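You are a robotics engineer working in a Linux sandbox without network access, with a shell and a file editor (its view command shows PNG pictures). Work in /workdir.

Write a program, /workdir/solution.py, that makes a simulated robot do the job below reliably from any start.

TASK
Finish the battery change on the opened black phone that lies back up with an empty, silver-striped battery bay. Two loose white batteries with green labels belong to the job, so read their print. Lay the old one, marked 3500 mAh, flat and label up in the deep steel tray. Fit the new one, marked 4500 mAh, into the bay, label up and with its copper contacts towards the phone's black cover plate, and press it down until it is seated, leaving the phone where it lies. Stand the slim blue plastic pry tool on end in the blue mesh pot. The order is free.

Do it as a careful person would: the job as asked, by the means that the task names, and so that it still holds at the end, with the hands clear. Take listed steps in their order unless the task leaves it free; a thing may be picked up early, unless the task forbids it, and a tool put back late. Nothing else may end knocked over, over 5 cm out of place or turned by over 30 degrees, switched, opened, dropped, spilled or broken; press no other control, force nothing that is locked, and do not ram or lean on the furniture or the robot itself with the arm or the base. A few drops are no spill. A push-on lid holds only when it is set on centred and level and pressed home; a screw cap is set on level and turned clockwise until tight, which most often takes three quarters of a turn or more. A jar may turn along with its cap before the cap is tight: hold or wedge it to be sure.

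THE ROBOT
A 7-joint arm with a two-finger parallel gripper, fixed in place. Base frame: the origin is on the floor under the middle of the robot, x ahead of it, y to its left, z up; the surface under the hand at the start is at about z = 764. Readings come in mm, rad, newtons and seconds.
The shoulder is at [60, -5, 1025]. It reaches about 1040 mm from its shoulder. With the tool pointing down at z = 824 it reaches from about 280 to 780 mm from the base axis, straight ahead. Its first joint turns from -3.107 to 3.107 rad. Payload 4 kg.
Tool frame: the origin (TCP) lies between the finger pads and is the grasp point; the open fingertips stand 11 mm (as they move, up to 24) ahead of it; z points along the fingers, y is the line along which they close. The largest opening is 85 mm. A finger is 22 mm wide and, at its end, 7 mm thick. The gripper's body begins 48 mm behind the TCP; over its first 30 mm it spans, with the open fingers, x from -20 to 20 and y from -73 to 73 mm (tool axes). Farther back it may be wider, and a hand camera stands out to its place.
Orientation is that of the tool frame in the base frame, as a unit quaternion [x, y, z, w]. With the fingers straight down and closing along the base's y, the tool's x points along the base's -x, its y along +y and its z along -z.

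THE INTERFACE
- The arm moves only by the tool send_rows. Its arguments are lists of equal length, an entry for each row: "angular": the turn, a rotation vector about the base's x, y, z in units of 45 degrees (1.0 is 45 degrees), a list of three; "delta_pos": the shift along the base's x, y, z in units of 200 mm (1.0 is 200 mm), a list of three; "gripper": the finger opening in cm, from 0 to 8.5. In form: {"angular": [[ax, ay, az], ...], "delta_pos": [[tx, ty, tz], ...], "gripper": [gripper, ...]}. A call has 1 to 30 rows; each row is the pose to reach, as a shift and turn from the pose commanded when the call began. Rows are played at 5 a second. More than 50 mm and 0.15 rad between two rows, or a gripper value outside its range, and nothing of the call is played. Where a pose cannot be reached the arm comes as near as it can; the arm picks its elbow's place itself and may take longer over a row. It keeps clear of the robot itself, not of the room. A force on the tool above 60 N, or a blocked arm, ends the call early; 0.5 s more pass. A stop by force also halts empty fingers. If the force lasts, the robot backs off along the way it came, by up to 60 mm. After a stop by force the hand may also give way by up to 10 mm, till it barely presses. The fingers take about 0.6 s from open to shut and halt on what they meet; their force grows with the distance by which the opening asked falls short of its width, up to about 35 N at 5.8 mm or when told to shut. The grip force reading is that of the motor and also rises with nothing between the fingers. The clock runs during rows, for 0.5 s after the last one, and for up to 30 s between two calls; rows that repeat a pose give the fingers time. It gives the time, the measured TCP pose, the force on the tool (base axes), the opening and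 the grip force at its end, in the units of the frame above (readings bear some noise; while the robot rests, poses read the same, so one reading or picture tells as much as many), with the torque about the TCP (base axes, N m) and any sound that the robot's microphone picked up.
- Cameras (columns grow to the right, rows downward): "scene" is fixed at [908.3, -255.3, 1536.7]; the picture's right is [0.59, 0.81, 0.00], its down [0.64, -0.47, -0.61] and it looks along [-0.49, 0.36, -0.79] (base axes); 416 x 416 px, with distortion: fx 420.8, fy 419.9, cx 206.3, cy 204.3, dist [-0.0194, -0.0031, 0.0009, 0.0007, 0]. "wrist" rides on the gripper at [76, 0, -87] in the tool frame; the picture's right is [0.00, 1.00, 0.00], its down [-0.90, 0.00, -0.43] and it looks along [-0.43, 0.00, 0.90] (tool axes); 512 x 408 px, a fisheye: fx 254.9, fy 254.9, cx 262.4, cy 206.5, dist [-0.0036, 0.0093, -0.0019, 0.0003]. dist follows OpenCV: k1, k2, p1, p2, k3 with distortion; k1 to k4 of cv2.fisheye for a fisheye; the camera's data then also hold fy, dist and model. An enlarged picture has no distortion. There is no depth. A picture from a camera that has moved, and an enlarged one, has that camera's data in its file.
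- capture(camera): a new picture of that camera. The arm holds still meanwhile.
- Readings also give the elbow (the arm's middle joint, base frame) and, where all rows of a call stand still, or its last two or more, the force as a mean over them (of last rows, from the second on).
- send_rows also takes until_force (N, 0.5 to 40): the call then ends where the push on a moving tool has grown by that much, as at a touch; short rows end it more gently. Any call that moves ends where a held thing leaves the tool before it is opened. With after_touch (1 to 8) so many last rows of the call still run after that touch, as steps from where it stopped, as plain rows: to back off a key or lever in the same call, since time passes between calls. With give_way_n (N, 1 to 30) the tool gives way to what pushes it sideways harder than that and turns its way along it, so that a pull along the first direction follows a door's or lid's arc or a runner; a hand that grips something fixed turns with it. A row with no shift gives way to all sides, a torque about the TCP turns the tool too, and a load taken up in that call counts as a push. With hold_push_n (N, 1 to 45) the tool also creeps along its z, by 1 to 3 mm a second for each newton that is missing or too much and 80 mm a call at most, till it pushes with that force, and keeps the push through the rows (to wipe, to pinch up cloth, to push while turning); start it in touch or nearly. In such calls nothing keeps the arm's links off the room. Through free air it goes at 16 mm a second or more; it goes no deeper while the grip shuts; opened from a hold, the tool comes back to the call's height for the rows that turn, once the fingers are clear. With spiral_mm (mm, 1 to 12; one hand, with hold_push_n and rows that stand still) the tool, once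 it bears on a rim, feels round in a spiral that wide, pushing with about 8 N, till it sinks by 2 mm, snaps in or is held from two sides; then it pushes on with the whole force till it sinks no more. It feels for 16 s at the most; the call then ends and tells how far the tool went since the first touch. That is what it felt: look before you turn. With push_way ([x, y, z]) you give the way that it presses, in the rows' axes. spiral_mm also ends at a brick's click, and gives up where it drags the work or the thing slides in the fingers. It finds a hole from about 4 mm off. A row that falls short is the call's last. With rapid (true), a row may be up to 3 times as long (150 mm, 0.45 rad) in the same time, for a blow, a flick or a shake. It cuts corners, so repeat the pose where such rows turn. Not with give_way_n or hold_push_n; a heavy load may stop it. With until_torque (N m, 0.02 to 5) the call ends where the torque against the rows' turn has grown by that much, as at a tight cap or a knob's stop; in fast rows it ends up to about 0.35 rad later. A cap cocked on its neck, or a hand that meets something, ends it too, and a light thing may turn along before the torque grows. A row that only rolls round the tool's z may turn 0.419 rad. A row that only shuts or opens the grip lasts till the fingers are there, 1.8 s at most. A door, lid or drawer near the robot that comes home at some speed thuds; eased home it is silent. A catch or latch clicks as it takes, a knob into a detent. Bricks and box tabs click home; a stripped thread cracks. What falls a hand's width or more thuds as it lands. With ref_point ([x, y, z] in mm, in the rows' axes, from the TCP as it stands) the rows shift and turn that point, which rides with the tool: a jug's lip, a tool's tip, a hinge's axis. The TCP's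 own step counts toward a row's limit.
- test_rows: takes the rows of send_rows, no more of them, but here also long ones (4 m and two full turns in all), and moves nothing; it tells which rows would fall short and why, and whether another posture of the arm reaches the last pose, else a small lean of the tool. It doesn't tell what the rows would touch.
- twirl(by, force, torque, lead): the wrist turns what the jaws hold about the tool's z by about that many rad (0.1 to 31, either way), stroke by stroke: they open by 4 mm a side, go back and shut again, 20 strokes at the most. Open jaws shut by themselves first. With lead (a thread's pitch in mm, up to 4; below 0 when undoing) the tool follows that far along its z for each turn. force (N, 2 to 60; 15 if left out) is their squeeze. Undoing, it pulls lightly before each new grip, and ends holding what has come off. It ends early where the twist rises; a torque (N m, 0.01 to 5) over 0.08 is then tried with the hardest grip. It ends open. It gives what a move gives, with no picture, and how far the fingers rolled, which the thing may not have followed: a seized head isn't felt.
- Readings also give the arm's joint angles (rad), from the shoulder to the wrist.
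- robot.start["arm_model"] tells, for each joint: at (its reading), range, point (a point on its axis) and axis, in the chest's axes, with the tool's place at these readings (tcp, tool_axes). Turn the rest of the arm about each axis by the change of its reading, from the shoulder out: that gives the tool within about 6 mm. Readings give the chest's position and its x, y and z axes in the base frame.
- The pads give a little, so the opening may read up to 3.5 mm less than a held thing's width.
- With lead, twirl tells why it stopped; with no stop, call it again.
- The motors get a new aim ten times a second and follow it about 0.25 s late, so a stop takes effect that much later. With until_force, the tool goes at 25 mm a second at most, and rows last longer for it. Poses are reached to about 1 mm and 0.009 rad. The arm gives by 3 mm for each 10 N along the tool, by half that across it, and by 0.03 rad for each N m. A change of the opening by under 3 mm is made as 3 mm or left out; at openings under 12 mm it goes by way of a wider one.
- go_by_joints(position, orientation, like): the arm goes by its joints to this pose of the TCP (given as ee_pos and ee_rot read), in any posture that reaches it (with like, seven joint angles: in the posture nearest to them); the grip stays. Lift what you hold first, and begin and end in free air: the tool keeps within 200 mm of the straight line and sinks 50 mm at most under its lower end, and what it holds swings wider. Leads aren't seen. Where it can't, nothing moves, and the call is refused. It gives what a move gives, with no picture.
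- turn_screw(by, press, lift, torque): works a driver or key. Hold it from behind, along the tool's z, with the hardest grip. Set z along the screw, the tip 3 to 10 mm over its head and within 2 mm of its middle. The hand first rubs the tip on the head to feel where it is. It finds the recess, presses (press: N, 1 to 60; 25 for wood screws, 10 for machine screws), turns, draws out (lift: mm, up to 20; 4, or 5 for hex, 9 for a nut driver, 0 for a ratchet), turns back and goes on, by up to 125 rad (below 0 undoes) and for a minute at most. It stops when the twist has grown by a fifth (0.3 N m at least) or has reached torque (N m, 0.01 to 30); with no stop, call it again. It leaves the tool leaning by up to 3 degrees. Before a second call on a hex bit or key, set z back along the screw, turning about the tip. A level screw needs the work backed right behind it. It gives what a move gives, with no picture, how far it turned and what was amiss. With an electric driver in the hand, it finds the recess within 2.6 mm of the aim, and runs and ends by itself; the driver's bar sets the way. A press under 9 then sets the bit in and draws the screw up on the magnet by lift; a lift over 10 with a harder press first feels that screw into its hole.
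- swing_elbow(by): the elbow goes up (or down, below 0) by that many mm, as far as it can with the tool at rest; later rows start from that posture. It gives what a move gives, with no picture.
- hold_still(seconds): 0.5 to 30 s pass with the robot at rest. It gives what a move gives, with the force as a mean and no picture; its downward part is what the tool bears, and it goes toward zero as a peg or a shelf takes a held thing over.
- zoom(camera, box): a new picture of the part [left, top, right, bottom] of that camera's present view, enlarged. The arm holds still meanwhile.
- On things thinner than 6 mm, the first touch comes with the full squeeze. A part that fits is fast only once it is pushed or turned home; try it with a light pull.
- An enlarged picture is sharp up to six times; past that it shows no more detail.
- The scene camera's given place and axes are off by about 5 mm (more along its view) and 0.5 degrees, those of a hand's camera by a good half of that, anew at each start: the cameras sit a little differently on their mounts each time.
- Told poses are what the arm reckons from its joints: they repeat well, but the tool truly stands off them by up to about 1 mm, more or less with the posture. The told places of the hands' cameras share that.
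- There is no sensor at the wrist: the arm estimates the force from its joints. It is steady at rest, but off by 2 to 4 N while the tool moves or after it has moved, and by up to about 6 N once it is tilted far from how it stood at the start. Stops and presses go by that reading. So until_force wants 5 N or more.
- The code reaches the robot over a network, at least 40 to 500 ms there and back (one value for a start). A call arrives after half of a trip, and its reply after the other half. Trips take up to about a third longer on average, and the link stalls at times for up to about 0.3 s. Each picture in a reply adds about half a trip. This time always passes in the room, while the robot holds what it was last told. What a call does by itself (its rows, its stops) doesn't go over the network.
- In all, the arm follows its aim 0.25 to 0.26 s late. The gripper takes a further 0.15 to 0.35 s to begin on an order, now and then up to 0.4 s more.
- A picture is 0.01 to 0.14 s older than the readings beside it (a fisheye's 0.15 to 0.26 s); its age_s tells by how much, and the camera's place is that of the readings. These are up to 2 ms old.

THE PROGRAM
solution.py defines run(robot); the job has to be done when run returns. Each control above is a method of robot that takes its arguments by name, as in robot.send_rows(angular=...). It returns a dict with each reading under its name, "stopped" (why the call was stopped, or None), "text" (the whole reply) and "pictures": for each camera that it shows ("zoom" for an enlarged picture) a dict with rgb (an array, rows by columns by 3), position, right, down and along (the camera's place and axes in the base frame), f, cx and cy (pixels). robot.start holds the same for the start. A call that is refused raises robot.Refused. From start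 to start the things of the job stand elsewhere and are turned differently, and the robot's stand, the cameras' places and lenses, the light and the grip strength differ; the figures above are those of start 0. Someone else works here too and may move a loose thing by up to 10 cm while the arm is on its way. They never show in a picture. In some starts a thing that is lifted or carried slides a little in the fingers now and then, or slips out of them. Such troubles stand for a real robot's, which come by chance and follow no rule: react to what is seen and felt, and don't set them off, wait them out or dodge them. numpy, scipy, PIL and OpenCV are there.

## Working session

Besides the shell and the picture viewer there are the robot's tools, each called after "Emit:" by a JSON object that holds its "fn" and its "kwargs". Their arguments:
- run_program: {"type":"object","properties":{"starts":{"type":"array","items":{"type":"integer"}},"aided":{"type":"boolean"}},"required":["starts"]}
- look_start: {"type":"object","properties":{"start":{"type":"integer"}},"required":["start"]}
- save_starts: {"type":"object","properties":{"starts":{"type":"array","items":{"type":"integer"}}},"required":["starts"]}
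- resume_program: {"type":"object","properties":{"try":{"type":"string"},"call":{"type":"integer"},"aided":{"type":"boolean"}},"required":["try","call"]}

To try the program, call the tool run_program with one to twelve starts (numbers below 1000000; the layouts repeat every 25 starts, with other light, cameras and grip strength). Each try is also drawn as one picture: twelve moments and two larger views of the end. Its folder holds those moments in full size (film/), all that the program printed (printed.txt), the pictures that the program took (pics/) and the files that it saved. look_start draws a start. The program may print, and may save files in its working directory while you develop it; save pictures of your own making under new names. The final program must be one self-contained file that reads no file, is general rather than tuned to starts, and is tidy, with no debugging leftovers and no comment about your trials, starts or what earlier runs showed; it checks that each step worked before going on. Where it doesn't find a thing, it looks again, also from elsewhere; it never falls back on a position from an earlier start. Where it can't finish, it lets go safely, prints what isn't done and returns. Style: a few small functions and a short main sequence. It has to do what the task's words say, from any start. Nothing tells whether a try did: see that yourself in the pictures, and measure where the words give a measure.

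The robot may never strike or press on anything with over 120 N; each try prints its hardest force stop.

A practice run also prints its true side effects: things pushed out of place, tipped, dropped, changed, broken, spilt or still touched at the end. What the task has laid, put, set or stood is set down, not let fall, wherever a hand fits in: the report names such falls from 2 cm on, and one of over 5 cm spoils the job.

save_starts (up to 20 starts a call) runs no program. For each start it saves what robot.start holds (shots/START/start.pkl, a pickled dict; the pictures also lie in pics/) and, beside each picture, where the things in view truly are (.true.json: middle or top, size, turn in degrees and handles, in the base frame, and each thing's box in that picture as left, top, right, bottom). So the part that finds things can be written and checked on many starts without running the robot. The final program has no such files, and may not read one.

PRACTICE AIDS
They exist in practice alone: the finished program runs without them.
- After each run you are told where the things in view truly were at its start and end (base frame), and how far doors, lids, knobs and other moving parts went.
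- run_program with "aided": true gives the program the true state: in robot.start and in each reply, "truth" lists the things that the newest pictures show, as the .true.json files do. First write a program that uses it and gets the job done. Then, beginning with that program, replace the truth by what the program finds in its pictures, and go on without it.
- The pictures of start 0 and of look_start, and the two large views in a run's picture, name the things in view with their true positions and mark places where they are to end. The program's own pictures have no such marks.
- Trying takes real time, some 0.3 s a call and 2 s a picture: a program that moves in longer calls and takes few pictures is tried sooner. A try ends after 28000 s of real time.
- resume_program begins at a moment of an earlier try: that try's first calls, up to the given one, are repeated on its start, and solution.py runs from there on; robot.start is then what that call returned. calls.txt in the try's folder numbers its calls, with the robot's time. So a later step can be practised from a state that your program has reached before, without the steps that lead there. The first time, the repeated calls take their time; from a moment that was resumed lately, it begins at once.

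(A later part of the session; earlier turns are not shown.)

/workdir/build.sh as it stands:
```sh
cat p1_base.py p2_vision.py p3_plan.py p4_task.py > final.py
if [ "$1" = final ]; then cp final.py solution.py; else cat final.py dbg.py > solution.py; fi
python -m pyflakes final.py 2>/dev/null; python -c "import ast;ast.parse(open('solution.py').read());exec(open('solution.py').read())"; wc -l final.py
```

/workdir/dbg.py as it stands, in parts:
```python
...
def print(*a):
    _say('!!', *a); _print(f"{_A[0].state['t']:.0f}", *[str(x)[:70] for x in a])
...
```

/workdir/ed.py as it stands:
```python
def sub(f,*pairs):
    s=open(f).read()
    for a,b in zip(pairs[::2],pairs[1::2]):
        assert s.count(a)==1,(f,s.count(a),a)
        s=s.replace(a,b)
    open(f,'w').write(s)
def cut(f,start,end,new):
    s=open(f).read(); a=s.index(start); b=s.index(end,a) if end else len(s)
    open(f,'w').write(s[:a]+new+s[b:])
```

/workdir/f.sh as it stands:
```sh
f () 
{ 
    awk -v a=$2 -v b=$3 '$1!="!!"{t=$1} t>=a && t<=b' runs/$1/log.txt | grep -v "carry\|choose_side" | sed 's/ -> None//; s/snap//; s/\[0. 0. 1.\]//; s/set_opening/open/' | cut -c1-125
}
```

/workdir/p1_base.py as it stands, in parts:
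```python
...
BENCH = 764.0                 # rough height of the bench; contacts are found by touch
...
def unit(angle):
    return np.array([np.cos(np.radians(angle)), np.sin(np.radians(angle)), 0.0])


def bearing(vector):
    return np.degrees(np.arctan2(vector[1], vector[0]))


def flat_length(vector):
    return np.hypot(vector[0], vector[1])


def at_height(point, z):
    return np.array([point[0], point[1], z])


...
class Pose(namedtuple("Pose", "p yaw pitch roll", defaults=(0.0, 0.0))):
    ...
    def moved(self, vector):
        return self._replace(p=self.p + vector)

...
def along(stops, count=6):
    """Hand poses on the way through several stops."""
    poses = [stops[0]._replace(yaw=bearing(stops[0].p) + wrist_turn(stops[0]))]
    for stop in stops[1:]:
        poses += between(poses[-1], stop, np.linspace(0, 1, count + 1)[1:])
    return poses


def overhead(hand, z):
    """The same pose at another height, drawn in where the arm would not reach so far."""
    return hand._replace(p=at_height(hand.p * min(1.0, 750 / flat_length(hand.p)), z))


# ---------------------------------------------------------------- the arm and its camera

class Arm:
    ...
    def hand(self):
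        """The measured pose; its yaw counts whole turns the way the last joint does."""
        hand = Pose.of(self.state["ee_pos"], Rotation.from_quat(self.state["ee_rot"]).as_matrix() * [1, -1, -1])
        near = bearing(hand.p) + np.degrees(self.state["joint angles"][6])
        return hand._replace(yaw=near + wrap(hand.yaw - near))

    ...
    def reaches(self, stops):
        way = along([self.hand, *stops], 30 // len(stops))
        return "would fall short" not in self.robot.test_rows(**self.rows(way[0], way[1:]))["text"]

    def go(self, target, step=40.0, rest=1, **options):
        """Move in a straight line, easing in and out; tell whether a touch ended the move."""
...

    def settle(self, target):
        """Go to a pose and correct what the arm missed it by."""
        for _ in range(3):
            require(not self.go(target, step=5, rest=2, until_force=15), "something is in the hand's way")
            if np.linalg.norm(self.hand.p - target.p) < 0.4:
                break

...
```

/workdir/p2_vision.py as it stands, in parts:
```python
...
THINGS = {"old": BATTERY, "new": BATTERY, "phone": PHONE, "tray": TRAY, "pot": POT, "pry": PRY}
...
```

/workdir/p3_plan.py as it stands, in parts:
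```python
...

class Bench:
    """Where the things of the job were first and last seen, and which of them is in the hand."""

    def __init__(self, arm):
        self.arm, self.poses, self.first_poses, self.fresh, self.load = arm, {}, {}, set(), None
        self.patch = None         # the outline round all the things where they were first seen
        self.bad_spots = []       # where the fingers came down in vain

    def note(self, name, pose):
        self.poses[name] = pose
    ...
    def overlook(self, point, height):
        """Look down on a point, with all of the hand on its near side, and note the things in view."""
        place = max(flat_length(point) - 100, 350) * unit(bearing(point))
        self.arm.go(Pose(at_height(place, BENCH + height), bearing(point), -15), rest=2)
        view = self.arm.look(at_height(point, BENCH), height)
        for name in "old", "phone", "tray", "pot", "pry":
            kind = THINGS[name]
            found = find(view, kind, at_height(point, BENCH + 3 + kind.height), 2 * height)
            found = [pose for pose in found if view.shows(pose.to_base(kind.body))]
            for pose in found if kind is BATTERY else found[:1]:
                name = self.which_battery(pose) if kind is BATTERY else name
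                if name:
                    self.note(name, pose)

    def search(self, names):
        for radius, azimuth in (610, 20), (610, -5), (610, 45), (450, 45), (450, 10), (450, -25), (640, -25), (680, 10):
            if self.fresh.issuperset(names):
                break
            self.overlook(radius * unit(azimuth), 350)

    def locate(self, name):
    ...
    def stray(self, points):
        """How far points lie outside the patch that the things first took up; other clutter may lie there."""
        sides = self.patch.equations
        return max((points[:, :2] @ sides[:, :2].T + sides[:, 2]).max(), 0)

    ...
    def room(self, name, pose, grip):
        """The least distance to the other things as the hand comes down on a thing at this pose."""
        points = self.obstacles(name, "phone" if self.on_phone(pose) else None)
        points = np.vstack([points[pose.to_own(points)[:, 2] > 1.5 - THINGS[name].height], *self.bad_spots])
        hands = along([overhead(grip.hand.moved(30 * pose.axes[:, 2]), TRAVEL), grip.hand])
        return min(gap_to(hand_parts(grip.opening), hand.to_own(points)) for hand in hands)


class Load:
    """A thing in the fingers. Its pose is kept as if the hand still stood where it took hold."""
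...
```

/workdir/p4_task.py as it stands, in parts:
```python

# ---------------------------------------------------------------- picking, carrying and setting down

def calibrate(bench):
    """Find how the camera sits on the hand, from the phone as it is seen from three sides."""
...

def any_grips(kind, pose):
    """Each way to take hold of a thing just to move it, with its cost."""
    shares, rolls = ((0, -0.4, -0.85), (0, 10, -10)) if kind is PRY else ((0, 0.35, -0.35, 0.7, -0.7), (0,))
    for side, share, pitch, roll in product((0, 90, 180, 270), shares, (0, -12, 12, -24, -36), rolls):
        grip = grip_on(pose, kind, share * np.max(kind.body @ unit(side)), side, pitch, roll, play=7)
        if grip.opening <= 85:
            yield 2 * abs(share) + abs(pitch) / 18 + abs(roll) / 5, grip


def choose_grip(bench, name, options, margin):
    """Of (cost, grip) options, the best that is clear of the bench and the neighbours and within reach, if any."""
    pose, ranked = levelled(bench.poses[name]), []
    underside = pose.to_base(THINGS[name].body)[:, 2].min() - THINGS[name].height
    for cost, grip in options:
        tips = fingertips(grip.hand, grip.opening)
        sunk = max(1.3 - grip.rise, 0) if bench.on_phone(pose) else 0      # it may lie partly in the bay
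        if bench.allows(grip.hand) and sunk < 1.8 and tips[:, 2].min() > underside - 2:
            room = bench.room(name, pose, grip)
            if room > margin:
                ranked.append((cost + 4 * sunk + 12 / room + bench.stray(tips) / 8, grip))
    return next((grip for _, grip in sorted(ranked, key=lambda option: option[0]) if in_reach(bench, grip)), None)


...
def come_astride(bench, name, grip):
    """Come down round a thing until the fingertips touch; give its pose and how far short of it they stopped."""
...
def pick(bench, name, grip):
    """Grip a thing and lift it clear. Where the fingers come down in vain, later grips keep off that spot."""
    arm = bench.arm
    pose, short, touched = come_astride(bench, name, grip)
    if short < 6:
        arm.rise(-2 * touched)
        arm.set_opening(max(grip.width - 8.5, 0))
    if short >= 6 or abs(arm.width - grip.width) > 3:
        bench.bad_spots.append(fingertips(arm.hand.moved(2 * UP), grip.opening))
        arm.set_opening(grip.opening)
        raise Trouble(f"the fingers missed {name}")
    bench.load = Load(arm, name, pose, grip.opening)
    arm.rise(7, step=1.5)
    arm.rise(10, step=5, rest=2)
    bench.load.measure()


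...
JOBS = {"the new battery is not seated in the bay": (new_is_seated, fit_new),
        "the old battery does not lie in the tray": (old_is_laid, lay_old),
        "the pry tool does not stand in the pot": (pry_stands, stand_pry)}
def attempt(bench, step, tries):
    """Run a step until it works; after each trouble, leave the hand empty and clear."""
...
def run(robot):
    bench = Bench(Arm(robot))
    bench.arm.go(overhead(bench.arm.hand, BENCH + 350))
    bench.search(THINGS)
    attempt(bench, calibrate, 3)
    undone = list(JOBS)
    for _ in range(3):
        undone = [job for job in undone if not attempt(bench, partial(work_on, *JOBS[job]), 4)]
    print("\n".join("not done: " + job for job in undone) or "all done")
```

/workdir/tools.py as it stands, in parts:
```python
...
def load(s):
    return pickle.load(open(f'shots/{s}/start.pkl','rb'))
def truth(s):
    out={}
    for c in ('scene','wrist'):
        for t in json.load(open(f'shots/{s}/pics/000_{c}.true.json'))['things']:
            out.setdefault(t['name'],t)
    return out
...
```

```bash
cd /workdir; cat > t19.py <<'E'
from tools import *
from scipy.spatial.transform import Rotation as R
def fk(m,q):
    p=np.array(m['tcp'],float)
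    for i in range(6,-1,-1):
        c=np.array(m['point'][i]); p=c+R.from_rotvec(np.array(m['axis'][i])*(q[i]-m['at'][i])).apply(p-c)
    return p+[0,0,1024.7]
goal=np.array([0.40,0.155,0,1.51,0,1.215,0.05])
for s in range(40):
    d=load(s); m=d['arm_model']; q0=np.array(m['at'])
    P=np.array([fk(m,q0+(goal-q0)*k) for k in np.linspace(0,1,30)])
    depth=(P[:,0]+P[:,1])/2**.5
    t=truth(s).get('old 3500 mAh battery')
    shelf=(t['centre'][0]+t['centre'][1])/2**.5+120 if t else 0
    if s in (0,32,38,30,9) or shelf-depth.max()<170: print(s,P[-1].round(),'min z rel',(P[:,2].min()-P[0,2]).round(),'gap to shelf',round(shelf-depth.max()),'max r',np.hypot(P[:,0],P[:,1]).max().round(),'min r',np.hypot(P[:,0],P[:,1]).min().round())
E
python t19.py
```

```text
0 [ 481.  180. 1112.] min z rel 0.0 gap to shelf 210 max r 517.0 min r 514.0
9 [ 481.  180. 1112.] min z rel -40.0 gap to shelf 323 max r 514.0 min r 455.0
10 [ 481.  180. 1112.] min z rel 0.0 gap to shelf 105 max r 543.0 min r 514.0
30 [ 481.  180. 1112.] min z rel -11.0 gap to shelf 273 max r 514.0 min r 488.0
32 [ 481.  180. 1112.] min z rel 0.0 gap to shelf 172 max r 514.0 min r 404.0
35 [ 481.  180. 1112.] min z rel 0.0 gap to shelf 146 max r 514.0 min r 466.0
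38 [ 481.  180. 1112.] min z rel 0.0 gap to shelf 323 max r 514.0 min r 413.0
```

```bash
cd /workdir; python - <<'E'
from ed import *
sub('p1_base.py','''    def settle(self, target):''','''    def unwind(self, target):
        """Go to a pose in free air with the elbow up, so that it is the last joint that turns the hand."""
        orientation = Rotation.from_matrix(target.axes * [1, -1, -1]).as_quat()
        like = [float(np.radians(bearing(target.p))), 0.2, 0.0, 1.5, 0.0, 1.2, 0.0]
        self.state = self.robot.go_by_joints(position=target.p.tolist(), orientation=orientation.tolist(), like=like)

    def settle(self, target):''')
sub('p1_base.py','''# ---------------------------------------------------------------- the arm and its camera
''','''def lookout(point, height):
    """A pose that looks down on a point of the bench, with all of the hand on its near side."""
    place = max(flat_length(point) - 100, 350) * unit(bearing(point))
    return Pose(at_height(place, BENCH + height), bearing(point), -15)


# ---------------------------------------------------------------- the arm and its camera
''')
sub('p3_plan.py','''        """Look down on a point, with all of the hand on its near side, and note the things in view."""
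        place = max(flat_length(point) - 100, 350) * unit(bearing(point))
        self.arm.go(Pose(at_height(place, BENCH + height), bearing(point), -15), rest=2)
''','''        """Look down on a point and note the things in view."""
        self.arm.go(lookout(point, height), rest=2)
''')
sub('p3_plan.py','''        for radius, azimuth in (610, 20), (610, -5), (610, 45), (450, 45), (450, 10), (450, -25), (640, -25), (680, 10):
            if self.fresh.issuperset(names):
                break
            self.overlook(radius * unit(azimuth), 350)
''','''        for point in SEARCH_POINTS:
            if self.fresh.issuperset(names):
                break
            self.overlook(point, SEARCH_HEIGHT)
''')
sub('p3_plan.py','''class Bench:''','''SEARCH_HEIGHT = 350
SEARCH_POINTS = [radius * unit(azimuth) for radius, azimuth in
                 [(610, 20), (610, -5), (610, 45), (450, 45), (450, 10), (450, -25), (640, -25), (680, 10)]]


class Bench:''')
sub('p4_task.py','''    bench.arm.go(overhead(bench.arm.hand, BENCH + 350))
    bench.search(THINGS)
    attempt(bench, calibrate, 3)
''','''    for step in raise_arm, survey, calibrate:
        attempt(bench, step, 3)
''','*JOBS[job]), 4)','*JOBS[job]), 6)')
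sub('p4_task.py','''# ---------------------------------------------------------------- picking, carrying and setting down

def calibrate''','''# ---------------------------------------------------------------- getting ready

def raise_arm(bench):
    bench.arm.go(overhead(bench.arm.hand, BENCH + SEARCH_HEIGHT))
    bench.arm.unwind(lookout(SEARCH_POINTS[0], SEARCH_HEIGHT))


def survey(bench):
    bench.search(THINGS)


def calibrate''','''def any_grips(''','''# ---------------------------------------------------------------- picking, carrying and setting down

def any_grips(''')
E
sh build.sh; for d in runs/019* runs/021*; do echo -n "$d: "; grep "   press" $d/log.txt | tail -1 | cut -c1-70; echo; done | grep -v '^$'
```

```text
1020 final.py
runs/019_start10: 
runs/019_start11: 
runs/019_start16: 
runs/019_start20: 
runs/019_start21: 
runs/019_start8: 
runs/021_start32: 
runs/021_start34: 
runs/021_start37: 
runs/021_start38: 
runs/021_start39: 
runs/021_start40: 
```

Emit:
{"fn": "run_program", "kwargs": {"starts": [38,42,43,44,47]}}

```text
start 38: the program ran to its end; ended at 215 s after 127 calls; force stops 0; side effects: none; picture: runs/023_start38/film.png
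truly, at the start (base frame, mm): old 3500 mAh battery middle [615.0, 333.0, 766.0], turned -45.0 degrees; inside of the steel wash tray top [459.0, 258.0, 767.0], turned -82.0 degrees; smartphone middle [643.0, 202.0, 770.0], turned -48.0 degrees; pry tool middle [640.0, 68.0, 770.0], turned 154.0 degrees; blue tool pot top [728.0, -7.0, 767.0], turned -45.0 degrees; mesh tool pot middle [728.0, -7.0, 808.0], turned -45.0 degrees; small work mat top [658.0, 143.0, 767.0], turned -45.0 degrees; steel wash tray middle [459.0, 258.0, 779.0], turned -82.0 degrees
truly, at the end (base frame, mm): old 3500 mAh battery middle [459.0, 258.0, 770.0], turned 97.0 degrees; inside of the steel wash tray top [459.0, 258.0, 767.0], turned -82.0 degrees; smartphone middle [643.0, 202.0, 770.0], turned -48.0 degrees; pry tool middle [744.0, -21.0, 811.0], turned -134.0 degrees; blue tool pot top [728.0, -7.0, 767.0], turned -45.0 degrees; mesh tool pot middle [728.0, -7.0, 808.0], turned -45.0 degrees; small work mat top [658.0, 143.0, 767.0], turned -45.0 degrees; new 4500 mAh battery middle [629.0, 190.0, 772.0], turned -48.0 degrees; board shield middle [679.0, 235.0, 773.0], turned -48.0 degrees; display frame middle [881.0, -35.0, 767.0], turned -32.0 degrees; thick usb plug middle [871.0, -99.0, 774.0], turned 25.0 degrees; bent tweezers middle [870.0, 72.0, 765.0], turned -36.0 degrees; bent tweezer leg middle [876.0, 72.0, 765.0], turned to -0.0 degrees (shut 0.0, open 5.0); shallow bench drawer middle [584.0, 249.0, 707.0], slid to 0.0 (shut 0.0, open 270.0); steel wash tray middle [459.0, 258.0, 779.0], turned -82.0 degrees; crumpled tissue middle [916.0, 124.0, 773.0], its own corners [[879.0, 120.0, 764.0], [923.0, 91.0, 765.0], [957.0, 128.0, 772.0], [913.0, 159.0,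 768.0]], 86% lying open
truly, parts that move: heat button slides from 0 (shut) to 2 (open) mm: -0 at the start, -0 to -0 on the way, -0 at the end; vacuum button slides from 0 (shut) to 2 (open) mm: -0 at the start, -0 to -0 on the way, -0 at the end; white phone charging port slides from 0 (shut) to 0 (open) mm: 0 at the start, 0 to 0 on the way, 0 at the end; white phone power key slides from 0 (shut) to 0 (open) mm: -0 at the start, -0 to -0 on the way, -0 at the end; shallow bench drawer slides from 0 (shut) to 270 (open) mm: 0 at the start, 0 to 0 on the way, 0 at the end; earbud case lid turns from 0 (shut) to 100 (open) degrees: -0 at the start, -0 to -0 on the way, -0 at the end; bent tweezer leg turns from 0 (shut) to 5 (open) degrees: -0 at the start, -0 to -0 on the way, -0 at the end; sixty degree key slides from 0 (shut) to 2 (open) mm: -0 at the start, -0 to -0 on the way, -0 at the end
213 all done

start 42: the program ran to its end; ended at 882 s after 392 calls; force stops 0; side effects: none; picture: runs/023_start42/film.png
truly, at the start (base frame, mm): old 3500 mAh battery middle [651.0, 297.0, 766.0], turned -45.0 degrees; inside of the steel wash tray top [470.0, 243.0, 767.0], turned -13.0 degrees; smartphone middle [665.0, 156.0, 770.0], turned -45.0 degrees; pry tool middle [724.0, 87.0, 770.0], turned -102.0 degrees; phone back cover middle [330.0, 374.0, 767.0], turned -45.0 degrees; long usb lead middle [288.0, 594.0, 836.0]; perforated silicone pad middle [457.0, 498.0, 863.0], turned -46.0 degrees; flat usb-a plug of the hanging lead middle [420.0, 725.0, 977.0], turned -45.0 degrees; usb plug middle [503.0, 393.0, 767.0], turned -57.0 degrees; screen separator middle [502.0, 538.0, 814.0], turned -45.0 degrees; steel wash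 tray middle [470.0, 243.0, 779.0], turned -13.0 degrees; earbud case lid middle [534.0, 415.0, 779.0], turned to -0.0 degrees (shut 0.0, open 100.0); earbud case middle [534.0, 415.0, 767.0], turned -45.0 degrees; separator cord middle [537.0, 588.0, 836.0]; usb charger middle [444.0, 750.0, 977.0], turned -45.0 degrees; wristwatch middle [535.0, 698.0, 1031.0], turned -45.0 degrees
truly, at the end (base frame, mm): old 3500 mAh battery middle [469.0, 242.0, 770.0], turned -13.0 degrees; inside of the steel wash tray top [469.0, 243.0, 767.0], turned -13.0 degrees; smartphone middle [665.0, 156.0, 770.0], turned -45.0 degrees; pry tool middle [780.0, -58.0, 811.0], turned -135.0 degrees; blue tool pot top [765.0, -43.0, 767.0], turned -45.0 degrees; new 4500 mAh battery middle [782.0, 125.0, 769.0], turned -45.0 degrees; small work mat top [693.0, 108.0, 767.0], turned -45.0 degrees; board shield middle [699.0, 190.0, 773.0], turned -45.0 degrees; white phone charging port middle [609.0, 100.0, 771.0], slid to 0.0 (shut 0.0, open 0.0); mesh tool pot middle [765.0, -43.0, 808.0], turned -45.0 degrees; bent tweezers middle [905.0, 36.0, 765.0], turned -36.0 degrees; bent tweezer leg middle [911.0, 36.0, 765.0], turned to -0.0 degrees (shut 0.0, open 5.0); shallow bench drawer middle [619.0, 213.0, 707.0], slid to 0.0 (shut 0.0, open 270.0); crumpled tissue middle [952.0, 88.0, 773.0], its own corners [[914.0, 84.0, 764.0], [958.0, 56.0, 765.0], [992.0, 92.0, 772.0], [949.0, 123.0, 768.0]], 86% lying open; spare part pouch middle [847.0, 317.0, 780.0], turned -46.0 degrees; spare parts box middle [908.0, 302.0, 970.0], turned -45.0 degrees
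truly, parts that move: earbud case lid turns from 0 (shut) to 100 (open) degrees: -0 at the start, -0 to -0 on the way, -0 at the end; heat button slides from 0 (shut) to 2 (open) mm: -0 at the start, -0 to -0 on the way, -0 at the end; vacuum button slides from 0 (shut) to 2 (open) mm: -0 at the start, -0 to -0 on the way, -0 at the end; shallow bench drawer slides from 0 (shut) to 270 (open) mm: 0 at the start, 0 to 0 on the way, 0 at the end; white phone charging port slides from 0 (shut) to 0 (open) mm: 0 at the start, 0 to 0 on the way, 0 at the end; white phone power key slides from 0 (shut) to 0 (open) mm: -0 at the start, -0 to -0 on the way, -0 at the end; bent tweezer leg turns from 0 (shut) to 5 (open) degrees: -0 at the start, -0 to -0 on the way, -0 at the end; ninety degree key slides from 0 (shut) to 2 (open) mm: -0 at the start, -0 to -0 on the way, -0 at the end
54 trouble: a pose is out of the arm's reach
77 trouble: a pose is out of the arm's reach
100 trouble: a pose is out of the arm's reach
124 trouble: a pose is out of the arm's reach
147 trouble: a pose is out of the arm's reach
170 trouble: a pose is out of the arm's reach
213 trouble: stopped in row 7: the held thing left the tool
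306 trouble: stopped in row 6: the held thing left the tool
347 trouble: stopped in row 5: the held thing left the tool
388 trouble: stopped in row 5: the held thing left the tool
500 trouble: stopped in row 10: the held thing left the tool
538 trouble: stopped in row 8: the held thing left the tool
626 trouble: a pose is out of the arm's reach
649 trouble: a pose is out of the arm's reach
672 trouble: a pose is out of the arm's reach
695 trouble: a pose is out of the arm's reach
718 trouble: a pose is out of the arm's reach
740 trouble: a pose is out of the arm's reach
762 trouble: a pose is out of the arm's reach
787 trouble: a pose is out of the arm's reach
810 trouble: a pose is out of the arm's reach
834 trouble: a pose is out of the arm's reach
857 trouble: a pose is out of the arm's reach
879 trouble: a pose is out of the arm's reach
882 not done: the new battery is not seated in the bay

start 43: the program ran to its end; ended at 251 s after 124 calls; force stops 0; side effects: none; picture: runs/023_start43/film.png
truly, at the start (base frame, mm): old 3500 mAh battery middle [544.0, 333.0, 766.0], turned -45.0 degrees; inside of the steel wash tray top [387.0, 250.0, 767.0], turned 61.0 degrees; smartphone middle [530.0, 188.0, 770.0], turned 133.0 degrees; pry tool middle [561.0, 115.0, 770.0], turned 147.0 degrees; blue tool pot top [658.0, -7.0, 767.0], turned -45.0 degrees; perforated silicone pad middle [351.0, 533.0, 863.0], turned -45.0 degrees; heat button middle [327.0, 428.0, 819.0], slid to -0.0 (shut 0.0, open 2.0); phone back cover middle [224.0, 410.0, 767.0], turned -45.0 degrees; long usb lead middle [182.0, 629.0, 836.0]; usb plug middle [397.0, 429.0, 767.0], turned -57.0 degrees; screen separator middle [396.0, 574.0, 814.0], turned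 -45.0 degrees; earbud case lid middle [428.0, 450.0, 779.0], turned to -0.0 degrees (shut 0.0, open 100.0); earbud case middle [428.0, 450.0, 767.0], turned -45.0 degrees; separator cord middle [431.0, 623.0, 836.0]; flat usb-a plug of the hanging lead middle [313.0, 761.0, 977.0], turned -45.0 degrees; steel wash tray middle [387.0, 250.0, 779.0], turned 61.0 degrees
truly, at the end (base frame, mm): old 3500 mAh battery middle [388.0, 250.0, 770.0], turned 61.0 degrees; inside of the steel wash tray top [387.0, 250.0, 767.0], turned 61.0 degrees; smartphone middle [530.0, 188.0, 770.0], turned 133.0 degrees; pry tool middle [669.0, 10.0, 811.0], turned -30.0 degrees; blue tool pot top [658.0, -7.0, 767.0], turned -45.0 degrees; mesh tool pot middle [658.0, -7.0, 808.0], turned -45.0 degrees; small work mat top [587.0, 143.0, 767.0], turned -45.0 degrees; board shield middle [494.0, 154.0, 773.0], turned 133.0 degrees; new 4500 mAh battery middle [543.0, 200.0, 772.0], turned 133.0 degrees; display frame middle [810.0, -35.0, 767.0], turned -32.0 degrees; thick usb plug middle [800.0, -99.0, 774.0], turned 25.0 degrees; bent tweezers middle [799.0, 72.0, 765.0], turned -36.0 degrees; bent tweezer leg middle [805.0, 71.0, 765.0], turned to -0.0 degrees (shut 0.0, open 5.0); shallow bench drawer middle [513.0, 249.0, 707.0], slid to 0.0 (shut 0.0, open 270.0); steel wash tray middle [387.0, 250.0, 779.0], turned 61.0 degrees; crumpled tissue middle [846.0, 124.0, 773.0], its own corners [[808.0, 120.0, 764.0], [852.0, 91.0, 765.0], [886.0, 128.0, 772.0], [842.0, 159.0, 768.0]], 86% lying open
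truly, parts that move: heat button slides from 0 (shut) to 2 (open) mm: -0 at the start, -0 to -0 on the way, -0 at the end; earbud case lid turns from 0 (shut) to 100 (open) degrees: -0 at the start, -0 to -0 on the way, -0 at the end; shallow bench drawer slides from 0 (shut) to 270 (open) mm: 0 at the start, 0 to 0 on the way, 0 at the end; white phone power key slides from 0 (shut) to 0 (open) mm: -0 at the start, -0 to -0 on the way, -0 at the end; white phone charging port slides from 0 (shut) to 0 (open) mm: 0 at the start, 0 to 0 on the way, 0 at the end; bent tweezer leg turns from 0 (shut) to 5 (open) degrees: -0 at the start, -0 to -0 on the way, -0 at the end; vacuum button slides from 0 (shut) to 2 (open) mm: -0 at the start, -0 to -0 on the way, -0 at the end
248 all done

start 44: the program ran to its end; ended at 436 s after 212 calls; force stops 0; side effects: none; picture: runs/023_start44/film.png
truly, at the start (base frame, mm): old 3500 mAh battery middle [580.0, 227.0, 766.0], turned -45.0 degrees; inside of the steel wash tray top [419.0, 155.0, 767.0], turned -151.0 degrees; smartphone middle [594.0, 85.0, 770.0], turned -45.0 degrees; pry tool middle [606.0, -44.0, 770.0], turned -170.0 degrees; blue tool pot top [693.0, -113.0, 767.0], turned -45.0 degrees; perforated silicone pad middle [386.0, 427.0, 863.0], turned -45.0 degrees; spare parts box middle [628.0, 435.0, 1021.0], turned -44.0 degrees; steel wash tray middle [419.0, 155.0, 779.0], turned -151.0 degrees; spare parts box middle [629.0, 439.0, 996.0], turned -45.0 degrees; usb plug middle [432.0, 323.0, 767.0], turned -57.0 degrees; earbud case lid middle [464.0, 344.0, 779.0], turned to -0.0 degrees (shut 0.0, open 100.0); spare parts box middle [698.0, 363.0, 1024.0],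 turned -44.0 degrees; spare parts box middle [636.0, 432.0, 970.0], turned -44.0 degrees; spare parts box middle [701.0, 366.0, 997.0], turned -44.0 degrees; earbud case middle [464.0, 344.0, 767.0], turned -45.0 degrees; jar lid middle [591.0, 399.0, 847.0], turned -45.0 degrees
truly, at the end (base frame, mm): old 3500 mAh battery middle [420.0, 155.0, 770.0], turned 29.0 degrees; inside of the steel wash tray top [419.0, 155.0, 767.0], turned -151.0 degrees; smartphone middle [595.0, 85.0, 770.0], turned -45.0 degrees; pry tool middle [704.0, -95.0, 811.0], turned -30.0 degrees; blue tool pot top [693.0, -113.0, 767.0], turned -45.0 degrees; mesh tool pot middle [693.0, -113.0, 808.0], turned -45.0 degrees; small work mat top [623.0, 37.0, 767.0], turned -45.0 degrees; new 4500 mAh battery middle [582.0, 72.0, 772.0], turned -45.0 degrees; board shield middle [630.0, 119.0, 773.0], turned -45.0 degrees; bent tweezers middle [834.0, -34.0, 765.0], turned -36.0 degrees; bent tweezer leg middle [841.0, -35.0, 765.0], turned to -0.0 degrees (shut 0.0, open 5.0); display frame middle [845.0, -141.0, 767.0], turned -32.0 degrees; thick usb plug middle [835.0, -205.0, 774.0], turned 25.0 degrees; shallow bench drawer middle [548.0, 143.0, 707.0], slid to 0.0 (shut 0.0, open 270.0); steel wash tray middle [419.0, 155.0, 779.0], turned -151.0 degrees; crumpled tissue middle [881.0, 18.0, 773.0], its own corners [[843.0, 14.0, 764.0], [887.0, -15.0, 765.0], [921.0, 22.0, 772.0], [878.0, 53.0, 768.0]], 86% lying open
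truly, parts that move: earbud case lid turns from 0 (shut) to 100 (open) degrees: -0 at the start, -0 to -0 on the way, -0 at the end; heat button slides from 0 (shut) to 2 (open) mm: -0 at the start, -0 to -0 on the way, -0 at the end; white phone power key slides from 0 (shut) to 0 (open) mm: -0 at the start, -0 to -0 on the way, -0 at the end; shallow bench drawer slides from 0 (shut) to 270 (open) mm: 0 at the start, 0 to 0 on the way, 0 at the end; vacuum button slides from 0 (shut) to 2 (open) mm: -0 at the start, -0 to -0 on the way, -0 at the end; white phone charging port slides from 0 (shut) to 0 (open) mm: 0 at the start, 0 to 0 on the way, 0 at the end; bent tweezer leg turns from 0 (shut) to 5 (open) degrees: -0 at the start, -0 to -0 on the way, -0 at the end; ninety degree key slides from 0 (shut) to 2 (open) mm: -0 at the start, -0 to -0 on the way, -0 at the end
76 trouble: stopped in row 6: the held thing left the tool
112 trouble: stopped in row 6: the held thing left the tool
154 trouble: stopped in row 5: the held thing left the tool
433 all done

start 47: the program ran to its end; ended at 277 s after 144 calls; force stops 0; side effects: none; picture: runs/023_start47/film.png
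truly, at the start (base frame, mm): old 3500 mAh battery middle [474.0, 333.0, 766.0], turned -45.0 degrees; inside of the steel wash tray top [311.0, 263.0, 767.0], turned 73.0 degrees; smartphone middle [488.0, 191.0, 770.0], turned -45.0 degrees; pry tool middle [501.0, 105.0, 770.0], turned -58.0 degrees; blue tool pot top [573.0, -22.0, 767.0], turned -38.0 degrees; perforated silicone pad middle [280.0, 533.0, 863.0], turned -45.0 degrees; screen separator middle [325.0, 574.0, 814.0], turned -45.0 degrees; earbud case lid middle [357.0, 450.0, 779.0], turned to -0.0 degrees (shut 0.0, open 100.0); usb plug middle [326.0, 429.0, 767.0], turned -57.0 degrees; earbud case middle [357.0, 450.0, 767.0], turned -45.0 degrees; separator cord middle [360.0, 623.0, 836.0]; phone back cover middle [153.0, 410.0, 767.0], turned -45.0 degrees; jar lid middle [485.0, 505.0, 847.0], turned -45.0 degrees; spare parts box middle [522.0, 541.0, 1021.0], turned -44.0 degrees; spare parts box middle [523.0, 545.0, 996.0], turned -45.0 degrees; spare parts box middle [530.0, 538.0, 970.0], turned -44.0 degrees
truly, at the end (base frame, mm): old 3500 mAh battery middle [310.0, 264.0, 770.0], turned -107.0 degrees; inside of the steel wash tray top [311.0, 263.0, 767.0], turned 73.0 degrees; smartphone middle [488.0, 191.0, 770.0], turned -45.0 degrees; pry tool middle [586.0, -7.0, 811.0], turned 142.0 degrees; blue tool pot top [573.0, -22.0, 767.0], turned -38.0 degrees; mesh tool pot middle [573.0, -22.0, 808.0], turned -38.0 degrees; small work mat top [516.0, 143.0, 767.0], turned -45.0 degrees; new 4500 mAh battery middle [475.0, 178.0, 772.0], turned -45.0 degrees; board shield middle [523.0, 226.0, 773.0], turned -45.0 degrees; thick usb plug middle [729.0, -99.0, 774.0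], turned 25.0 degrees; display frame middle [739.0, -35.0, 767.0], turned -32.0 degrees; bent tweezers middle [728.0, 72.0, 765.0], turned -36.0 degrees; bent tweezer leg middle [735.0, 71.0, 765.0], turned to -0.0 degrees (shut 0.0, open 5.0); shallow bench drawer middle [442.0, 249.0, 707.0], slid to 0.0 (shut 0.0, open 270.0); steel wash tray middle [311.0, 263.0, 779.0], turned 73.0 degrees; crumpled tissue middle [775.0, 124.0, 773.0], its own corners [[737.0, 120.0, 764.0], [781.0, 91.0, 765.0], [815.0, 128.0, 772.0], [772.0, 159.0, 768.0]], 86% lying open
truly, parts that move: earbud case lid turns from 0 (shut) to 100 (open) degrees: -0 at the start, -0 to -0 on the way, -0 at the end; shallow bench drawer slides from 0 (shut) to 270 (open) mm: 0 at the start, 0 to 0 on the way, 0 at the end; white phone charging port slides from 0 (shut) to 0 (open) mm: 0 at the start, 0 to 0 on the way, 0 at the end; white phone power key slides from 0 (shut) to 0 (open) mm: -0 at the start, -0 to -0 on the way, -0 at the end; bent tweezer leg turns from 0 (shut) to 5 (open) degrees: -0 at the start, -0 to -0 on the way, -0 at the end; heat button slides from 0 (shut) to 2 (open) mm: -0 at the start, -0 to -0 on the way, -0 at the end; vacuum button slides from 0 (shut) to 2 (open) mm: -0 at the start, -0 to -0 on the way, -0 at the end
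141 trouble: stopped in row 8: the held thing left the tool
274 all done
```

```bash
cd /workdir; source f.sh; f 023_start42 28 80; awk '$2>36 && $2<58' runs/023_start42/calls.txt | tr '\n' ';'; echo; for d in runs/021* runs/023*; do echo -n "${d:5}: "; grep -m1 snap $d/log.txt | cut -c1-110; done
```

```text
30 confirm phone -> [654.4 148.3 771.7] 44.8 0.0 -0.0 
30 calibrate [-5.5  0.3 -1.3]
36 locate new -> [781.8 124.2 771. ] 44.8 -0.7 1.0 
36 new_is_in_bay -> False [  77.8 -104.    -2.2] 0.0 -0.7 1.0
36 choose_grip new 3 -> [781.8 124.2 783.6] -135.2 0.0 0.0 open 68 
48 confirm new -> [782.7 124.3 768.8] 44.8 -0.3 0.1 
!! trouble: a pose is out of the arm's reach
62 locate new -> [782.1 124.2 771.5] 44.9 -0.8 1.1 
62 new_is_in_bay -> False [  77.9 -104.    -2.3] 0.1 -0.8 1.1
62 choose_grip new 3 -> [782.1 124.2 784. ] -135.1 0.0 0.0 open 68 
74 confirm new -> [782.6 124.2 768.7] 44.8 -0.3 0.1 
!! trouble: a pose is out of the arm's reach
16 36.2 s zoom;17 37.1 s zoom;18 40.4 s test_rows;19 45.8 s send_rows;20 48.5 s send_rows;21 48.9 s zoom;22 52.6 s send_rows;23 53.8 s send_rows;24 56.1 s send_rows;
021_start32: 95 touch 18 -> True hand [545.5  36.2 798. ] 3.8 -0.0 0.2 w 0.0 F [ 1.4 -1.3  3.1] snap
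021_start34: 462 touch 18 -> True hand [580.7 212.7 797.6] 20.1 -0.4 -0.2 w 0.0 F [ 1.  -0.3  2.7] snap
021_start37: 91 touch 18 -> True hand [580.8  72.3 797.8] 7.2 0.2 0.4 w 0.0 F [-0.9  0.2  1.2] snap
021_start38: 021_start39: 94 touch 18 -> True hand [458.8 190.2 797.9] 22.7 0.1 0.0 w 0.0 F [ 1.2 -0.6  3.3] snap
021_start40: 82 touch 18 -> True hand [579.7 213.  797.9] 20.2 -0.0 0.1 w 0.0 F [0.1 0.  3.6] snap
023_start38: 91 touch 18 -> True hand [629.3 189.3 797.5] 17.0 -0.0 0.1 w 0.0 F [-0.3 -2.2  0.1] snap
023_start42: 023_start43: 106 touch 18 -> True hand [542.6 199.8 798. ] 20.1 0.0 -0.2 w 0.0 F [0.9 1.1 2.3] snap
023_start44: 233 touch 18 -> True hand [583.2  72.5 798. ] 7.1 -0.2 0.1 w 0.0 F [ 0.3 -0.6  1.2] snap
023_start47: 101 touch 18 -> True hand [475.4 178.3 797.7] 20.5 -0.1 -0.4 w 0.0 F [-1.   2.5  1.7] snap
```

```bash
cd /workdir; python - <<'E'
from ed import *
sub('p1_base.py','''        way = along([self.hand, *stops], 30 // len(stops))
''','''        """Whether the arm gets through these poses with a little reach to spare."""
        way = along([self.hand, *(stop.moved(10 * unit(bearing(stop.p))) for stop in stops)], 30 // len(stops))
''')
sub('p3_plan.py','''        self.bad_spots = []       # where the fingers came down in vain
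''','''        self.bad_spots = []       # where the fingers came down in vain
        self.tried = []           # the grips that were tried since a thing was last in the hand
''')
sub('p4_task.py','''            room = bench.room(name, pose, grip)
            if room > margin:
                ranked.append((cost + 4 * sunk + 12 / room + bench.stray(tips) / 8, grip))
''','''            room = bench.room(name, pose, grip)
            failures = sum(np.allclose(grip.hand.axes, other.hand.axes, atol=0.05) for other in bench.tried)
            if room > margin:
                ranked.append((cost + 4 * sunk + 12 / room + bench.stray(tips) / 8 + 2 * failures, grip))
''','''    arm = bench.arm
    pose, short, touched = come_astride(bench, name, grip)
''','''    arm = bench.arm
    bench.tried.append(grip)
    pose, short, touched = come_astride(bench, name, grip)
''','''    bench.load = Load(arm, name, pose, grip.opening)
''','''    bench.load, bench.tried = Load(arm, name, pose, grip.opening), []
''')
E
sh build.sh; source f.sh; f 023_start44 300 440 | grep -v "locate\|measure" | head -24
```

```text
1024 final.py
313 choose_grip pry 7 
313 choose_grip pry 3.5 -> [607.5 -43.8 791.2] -80.1 0.0 0.0 open 15 
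313 free_place pry [607.5 -43.8 791.2] -80.1 0.0 0.0 open 15 -> [604.  -25.9 791.2] -135.0 0.0 0.0 
329 confirm pry -> [607.1 -45.8 773. ] 99.7 0.0 0.0 
335 touch 22  -> True hand [606.7 -45.8 791.7] -80.8 -0.1 -0.1 w 15.3 F [0.9 0.5 1.3] 
343 open 0 hand [608.1 -45.9 791.5] -80.7 -0.1 0.1 w 7.5 F [0.6 0.8 4.5] 
360 touch 30 -> True hand [604.6 -25.6 792.6] -134.9 -2.6 -0.2 w 7.5 F [ 0.9 -0.9  1.5] 
362 open 15.000000000000005 hand [604.6 -25.7 792.7] -134.9 -2.6 -0.2 w 14.7 F [ 0.8 -0.9  1.5] 
371 choose_grip pry 7 -> [577.7 -52.7 793.5] 45.4 -30.0 0.0 open 17 
378 confirm pry -> [605.1 -26.  773. ] 45.4 0.0 0.0 
387 touch 22  -> True hand [577.2 -54.3 793.8] 45.4 -30.1 -0.1 w 14.7 F [-1.1 -0.9  2.7] 
391 open 0 hand [577.5 -53.3 793.5] 45.6 -29.9 -0.1 w 7.2 F [-1.7 -0.1  5.8] 
409 confirm pot -> [ 694.5 -112.2  849.8] 45.0 0.0 -0.0 
422 touch 30 -> True hand [ 695.  -112.7  853.8] -119.9 52.7 -0.1 w 7.2 F [-1.8 -0.7  3.6] 
424 open 16.500000000000007 hand [ 695.  -112.9  853.9] -119.9 52.6 0.0 w 16.8 F [-1.9 -0.9  3.2] 
!! all done
```

Emit:
{"fn": "run_program", "kwargs": {"starts": [42,48,49,58]}}

```text
start 42: the program ran to its end; ended at 545 s after 248 calls; force stops 0; side effects: none; picture: runs/024_start42/film.png
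truly, at the start (base frame, mm): old 3500 mAh battery middle [651.0, 297.0, 766.0], turned -45.0 degrees; inside of the steel wash tray top [470.0, 243.0, 767.0], turned -13.0 degrees; smartphone middle [665.0, 156.0, 770.0], turned -45.0 degrees; pry tool middle [724.0, 87.0, 770.0], turned -102.0 degrees; phone back cover middle [330.0, 374.0, 767.0], turned -45.0 degrees; long usb lead middle [288.0, 594.0, 836.0]; perforated silicone pad middle [457.0, 498.0, 863.0], turned -46.0 degrees; flat usb-a plug of the hanging lead middle [420.0, 725.0, 977.0], turned -45.0 degrees; usb plug middle [503.0, 393.0, 767.0], turned -57.0 degrees; screen separator middle [502.0, 538.0, 814.0], turned -45.0 degrees; steel wash tray middle [470.0, 243.0, 779.0], turned -13.0 degrees; earbud case lid middle [534.0, 415.0, 779.0], turned to -0.0 degrees (shut 0.0, open 100.0); earbud case middle [534.0, 415.0, 767.0], turned -45.0 degrees; separator cord middle [537.0, 588.0, 836.0]; usb charger middle [444.0, 750.0, 977.0], turned -45.0 degrees; wristwatch middle [535.0, 698.0, 1031.0], turned -45.0 degrees
truly, at the end (base frame, mm): old 3500 mAh battery middle [500.0, 252.0, 784.0], turned -16.0 degrees; inside of the steel wash tray top [470.0, 243.0, 767.0], turned -13.0 degrees; smartphone middle [665.0, 156.0, 770.0], turned -45.0 degrees; pry tool middle [778.0, -28.0, 811.0], turned 135.0 degrees; blue tool pot top [764.0, -42.0, 767.0], turned -45.0 degrees; mesh tool pot middle [764.0, -42.0, 808.0], turned -45.0 degrees; new 4500 mAh battery middle [652.0, 143.0, 772.0], turned -45.0 degrees; small work mat top [693.0, 108.0, 767.0], turned -45.0 degrees
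truly, parts that move: earbud case lid turns from 0 (shut) to 100 (open) degrees: -0 at the start, -0 to -0 on the way, -0 at the end; heat button slides from 0 (shut) to 2 (open) mm: -0 at the start, -0 to -0 on the way, -0 at the end; vacuum button slides from 0 (shut) to 2 (open) mm: -0 at the start, -0 to -0 on the way, -0 at the end; shallow bench drawer slides from 0 (shut) to 270 (open) mm: 0 at the start, 0 to 0 on the way, 0 at the end; white phone charging port slides from 0 (shut) to 0 (open) mm: 0 at the start, 0 to 0 on the way, 0 at the end; white phone power key slides from 0 (shut) to 0 (open) mm: -0 at the start, -0 to -0 on the way, -0 at the end; bent tweezer leg turns from 0 (shut) to 5 (open) degrees: -0 at the start, -0 to -0 on the way, -0 at the end; ninety degree key slides from 0 (shut) to 2 (open) mm: -0 at the start, -0 to -0 on the way, -0 at the end
152 trouble: stopped in row 9: the held thing left the tool
169 trouble: there is no room to take hold of old
188 trouble: there is no room to take hold of old
206 trouble: there is no room to take hold of old
225 trouble: there is no room to take hold of old
243 trouble: there is no room to take hold of old
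334 trouble: there is no room to take hold of old
352 trouble: there is no room to take hold of old
371 trouble: there is no room to take hold of old
389 trouble: there is no room to take hold of old
408 trouble: there is no room to take hold of old
427 trouble: there is no room to take hold of old
446 trouble: there is no room to take hold of old
465 trouble: there is no room to take hold of old
484 trouble: there is no room to take hold of old
502 trouble: there is no room to take hold of old
521 trouble: there is no room to take hold of old
540 trouble: there is no room to take hold of old
545 not done: the old battery does not lie in the tray

start 48: the program ran to its end; ended at 272 s after 149 calls; force stops 0; side effects: none; picture: runs/024_start48/film.png
truly, at the start (base frame, mm): old 3500 mAh battery middle [474.0, 333.0, 766.0], turned -45.0 degrees; inside of the steel wash tray top [337.0, 265.0, 767.0], turned -128.0 degrees; smartphone middle [488.0, 191.0, 770.0], turned -45.0 degrees; pry tool middle [550.0, 87.0, 770.0], turned -22.0 degrees; blue tool pot top [603.0, 11.0, 767.0], turned 132.0 degrees; mesh tool pot middle [603.0, 11.0, 808.0], turned 132.0 degrees; thick usb plug middle [729.0, -99.0, 774.0], turned 25.0 degrees; display frame middle [739.0, -35.0, 767.0], turned -32.0 degrees; small work mat top [516.0, 143.0, 767.0], turned -45.0 degrees; new 4500 mAh battery middle [605.0, 160.0, 769.0], turned -45.0 degrees; bent tweezers middle [728.0, 72.0, 765.0], turned -36.0 degrees; bent tweezer leg middle [735.0, 71.0, 765.0], turned to -0.0 degrees (shut 0.0, open 5.0); rubber sheet middle [805.0, -77.0, 762.0], turned -45.0 degrees
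truly, at the end (base frame, mm): old 3500 mAh battery middle [338.0, 264.0, 770.0], turned -128.0 degrees; inside of the steel wash tray top [337.0, 265.0, 767.0], turned -128.0 degrees; smartphone middle [488.0, 191.0, 770.0], turned -45.0 degrees; pry tool middle [618.0, 24.0, 811.0], turned 132.0 degrees; blue tool pot top [603.0, 11.0, 767.0], turned 132.0 degrees; mesh tool pot middle [603.0, 11.0, 808.0], turned 132.0 degrees; small work mat top [516.0, 143.0, 767.0], turned -45.0 degrees; new 4500 mAh battery middle [475.0, 178.0, 772.0], turned -45.0 degrees; board shield middle [522.0, 226.0, 773.0], turned -45.0 degrees; bent tweezers middle [728.0, 72.0, 765.0], turned -36.0 degrees; display frame middle [739.0, -35.0, 767.0], turned -32.0 degrees; bent tweezer leg middle [735.0, 71.0, 765.0], turned to -0.0 degrees (shut 0.0, open 5.0); thick usb plug middle [729.0, -99.0, 774.0], turned 25.0 degrees; crumpled tissue middle [775.0, 124.0, 773.0], its own corners [[737.0, 120.0, 764.0], [781.0, 91.0, 765.0], [815.0, 128.0, 772.0], [772.0, 159.0, 768.0]], 86% lying open; shallow bench drawer middle [442.0, 249.0, 707.0], slid to 0.0 (shut 0.0, open 270.0); steel wash tray middle [337.0, 265.0, 779.0], turned -128.0 degrees
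truly, parts that move: bent tweezer leg turns from 0 (shut) to 5 (open) degrees: -0 at the start, -0 to -0 on the way, -0 at the end; shallow bench drawer slides from 0 (shut) to 270 (open) mm: 0 at the start, 0 to 0 on the way, 0 at the end; vacuum button slides from 0 (shut) to 2 (open) mm: -0 at the start, -0 to -0 on the way, -0 at the end; earbud case lid turns from 0 (shut) to 100 (open) degrees: -0 at the start, -0 to -0 on the way, -0 at the end; white phone charging port slides from 0 (shut) to 0 (open) mm: 0 at the start, 0 to 0 on the way, 0 at the end; white phone power key slides from 0 (shut) to 0 (open) mm: -0 at the start, -0 to -0 on the way, -0 at the end; heat button slides from 0 (shut) to 2 (open) mm: -0 at the start, -0 to -0 on the way, -0 at the end
270 all done

start 49: the program ran to its end; ended at 298 s after 181 calls; force stops 0; side effects: none; picture: runs/024_start49/film.png
truly, at the start (base frame, mm): old 3500 mAh battery middle [580.0, 227.0, 766.0], turned -45.0 degrees; inside of the steel wash tray top [375.0, 168.0, 767.0], turned 133.0 degrees; smartphone middle [568.0, 55.0, 770.0], turned 148.0 degrees; pry tool middle [670.0, -13.0, 770.0], turned -92.0 degrees; blue tool pot top [693.0, -113.0, 767.0], turned -45.0 degrees; mesh tool pot middle [693.0, -113.0, 808.0], turned -45.0 degrees; board shield middle [542.0, 13.0, 773.0], turned 148.0 degrees
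truly, at the end (base frame, mm): old 3500 mAh battery middle [376.0, 168.0, 770.0], turned 132.0 degrees; inside of the steel wash tray top [375.0, 168.0, 767.0], turned 133.0 degrees; smartphone middle [570.0, 52.0, 770.0], turned 146.0 degrees; pry tool middle [709.0, -99.0, 811.0], turned 135.0 degrees; blue tool pot top [693.0, -113.0, 767.0], turned -45.0 degrees; mesh tool pot middle [693.0, -113.0, 808.0], turned -45.0 degrees; board shield middle [543.0, 12.0, 773.0], turned 146.0 degrees; small work mat top [622.0, 37.0, 767.0], turned -45.0 degrees; new 4500 mAh battery middle [580.0, 67.0, 772.0], turned 146.0 degrees; bent tweezers middle [834.0, -34.0, 765.0], turned -36.0 degrees; display frame middle [845.0, -141.0, 767.0], turned -32.0 degrees; bent tweezer leg middle [841.0, -35.0, 765.0], turned to -0.0 degrees (shut 0.0, open 5.0); thick usb plug middle [835.0, -205.0, 774.0], turned 25.0 degrees; shallow bench drawer middle [548.0, 143.0, 707.0], slid to 0.0 (shut 0.0, open 270.0); crumpled tissue middle [881.0, 18.0, 773.0], its own corners [[843.0, 14.0, 764.0], [887.0, -15.0, 765.0], [921.0, 22.0, 772.0], [878.0, 53.0, 768.0]], 86% lying open; rubber sheet middle [911.0, -183.0, 762.0], turned -45.0 degrees
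truly, parts that move: heat button slides from 0 (shut) to 2 (open) mm: -0 at the start, -0 to -0 on the way, -0 at the end; shallow bench drawer slides from 0 (shut) to 270 (open) mm: 0 at the start, 0 to 0 on the way, 0 at the end; vacuum button slides from 0 (shut) to 2 (open) mm: -0 at the start, -0 to -0 on the way, -0 at the end; earbud case lid turns from 0 (shut) to 100 (open) degrees: -0 at the start, -0 to -0 on the way, -0 at the end; white phone power key slides from 0 (shut) to 0 (open) mm: -0 at the start, -0 to -0 on the way, -0 at the end; white phone charging port slides from 0 (shut) to 0 (open) mm: 0 at the start, 0 to 0 on the way, 0 at the end; bent tweezer leg turns from 0 (shut) to 5 (open) degrees: -0 at the start, -0 to -0 on the way, -0 at the end; ninety degree key slides from 0 (shut) to 2 (open) mm: -0 at the start, -0 to -0 on the way, -0 at the end
62 trouble: stopped in row 21: the held thing left the tool
152 trouble: stopped in row 4: the held thing left the tool
188 trouble: stopped in row 12: the held thing left the tool
296 all done

start 58: the program ran to its end; ended at 243 s after 157 calls; force stops 0; side effects: none; picture: runs/024_start58/film.png
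truly, at the start (base frame, mm): old 3500 mAh battery middle [651.0, 368.0, 766.0], turned -45.0 degrees; inside of the steel wash tray top [513.0, 298.0, 767.0], turned 131.0 degrees; smartphone middle [648.0, 202.0, 770.0], turned 50.0 degrees; pry tool middle [672.0, 74.0, 770.0], turned 61.0 degrees; blue tool pot top [764.0, 28.0, 767.0], turned -45.0 degrees; steel wash tray middle [513.0, 298.0, 779.0], turned 131.0 degrees; board shield middle [610.0, 234.0, 773.0], turned 50.0 degrees; small work mat top [693.0, 178.0, 767.0], turned -45.0 degrees; mesh tool pot middle [764.0, 28.0, 808.0], turned -45.0 degrees; heat button middle [433.0, 464.0, 819.0], slid to -0.0 (shut 0.0, open 2.0)
truly, at the end (base frame, mm): old 3500 mAh battery middle [513.0, 297.0, 770.0], turned 130.0 degrees; inside of the steel wash tray top [513.0, 298.0, 767.0], turned 131.0 degrees; smartphone middle [648.0, 202.0, 770.0], turned 50.0 degrees; pry tool middle [780.0, 41.0, 811.0], turned -43.0 degrees; blue tool pot top [764.0, 28.0, 767.0], turned -45.0 degrees; mesh tool pot middle [764.0, 28.0, 808.0], turned -45.0 degrees; white phone charging port middle [708.0, 151.0, 771.0], slid to 0.0 (shut 0.0, open 0.0); small work mat top [693.0, 178.0, 767.0], turned -45.0 degrees; new 4500 mAh battery middle [662.0, 191.0, 772.0], turned 50.0 degrees; board shield middle [611.0, 234.0, 773.0], turned 50.0 degrees; thick usb plug middle [906.0, -64.0, 774.0], turned 25.0 degrees; display frame middle [916.0, 0.0, 767.0], turned -32.0 degrees; bent tweezers middle [905.0, 107.0, 765.0], turned -36.0 degrees; bent tweezer leg middle [911.0, 107.0, 765.0], turned to -0.0 degrees (shut 0.0, open 5.0); shallow bench drawer middle [619.0, 284.0, 707.0], slid to 0.0 (shut 0.0, open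 270.0); steel wash tray middle [513.0, 298.0, 779.0], turned 131.0 degrees
truly, parts that move: heat button slides from 0 (shut) to 2 (open) mm: -0 at the start, -0 to -0 on the way, -0 at the end; vacuum button slides from 0 (shut) to 2 (open) mm: -0 at the start, -0 to -0 on the way, -0 at the end; shallow bench drawer slides from 0 (shut) to 270 (open) mm: 0 at the start, 0 to 0 on the way, 0 at the end; earbud case lid turns from 0 (shut) to 100 (open) degrees: -0 at the start, -0 to -0 on the way, -0 at the end; white phone power key slides from 0 (shut) to 0 (open) mm: -0 at the start, -0 to -0 on the way, -0 at the end; white phone charging port slides from 0 (shut) to 0 (open) mm: 0 at the start, 0 to 0 on the way, 0 at the end; bent tweezer leg turns from 0 (shut) to 5 (open) degrees: -0 at the start, -0 to -0 on the way, -0 at the end; plus key slides from 0 (shut) to 2 (open) mm: -0 at the start, -0 to -0 on the way, -0 at the end
58 trouble: stopped in row 8: the held thing left the tool
242 all done
```

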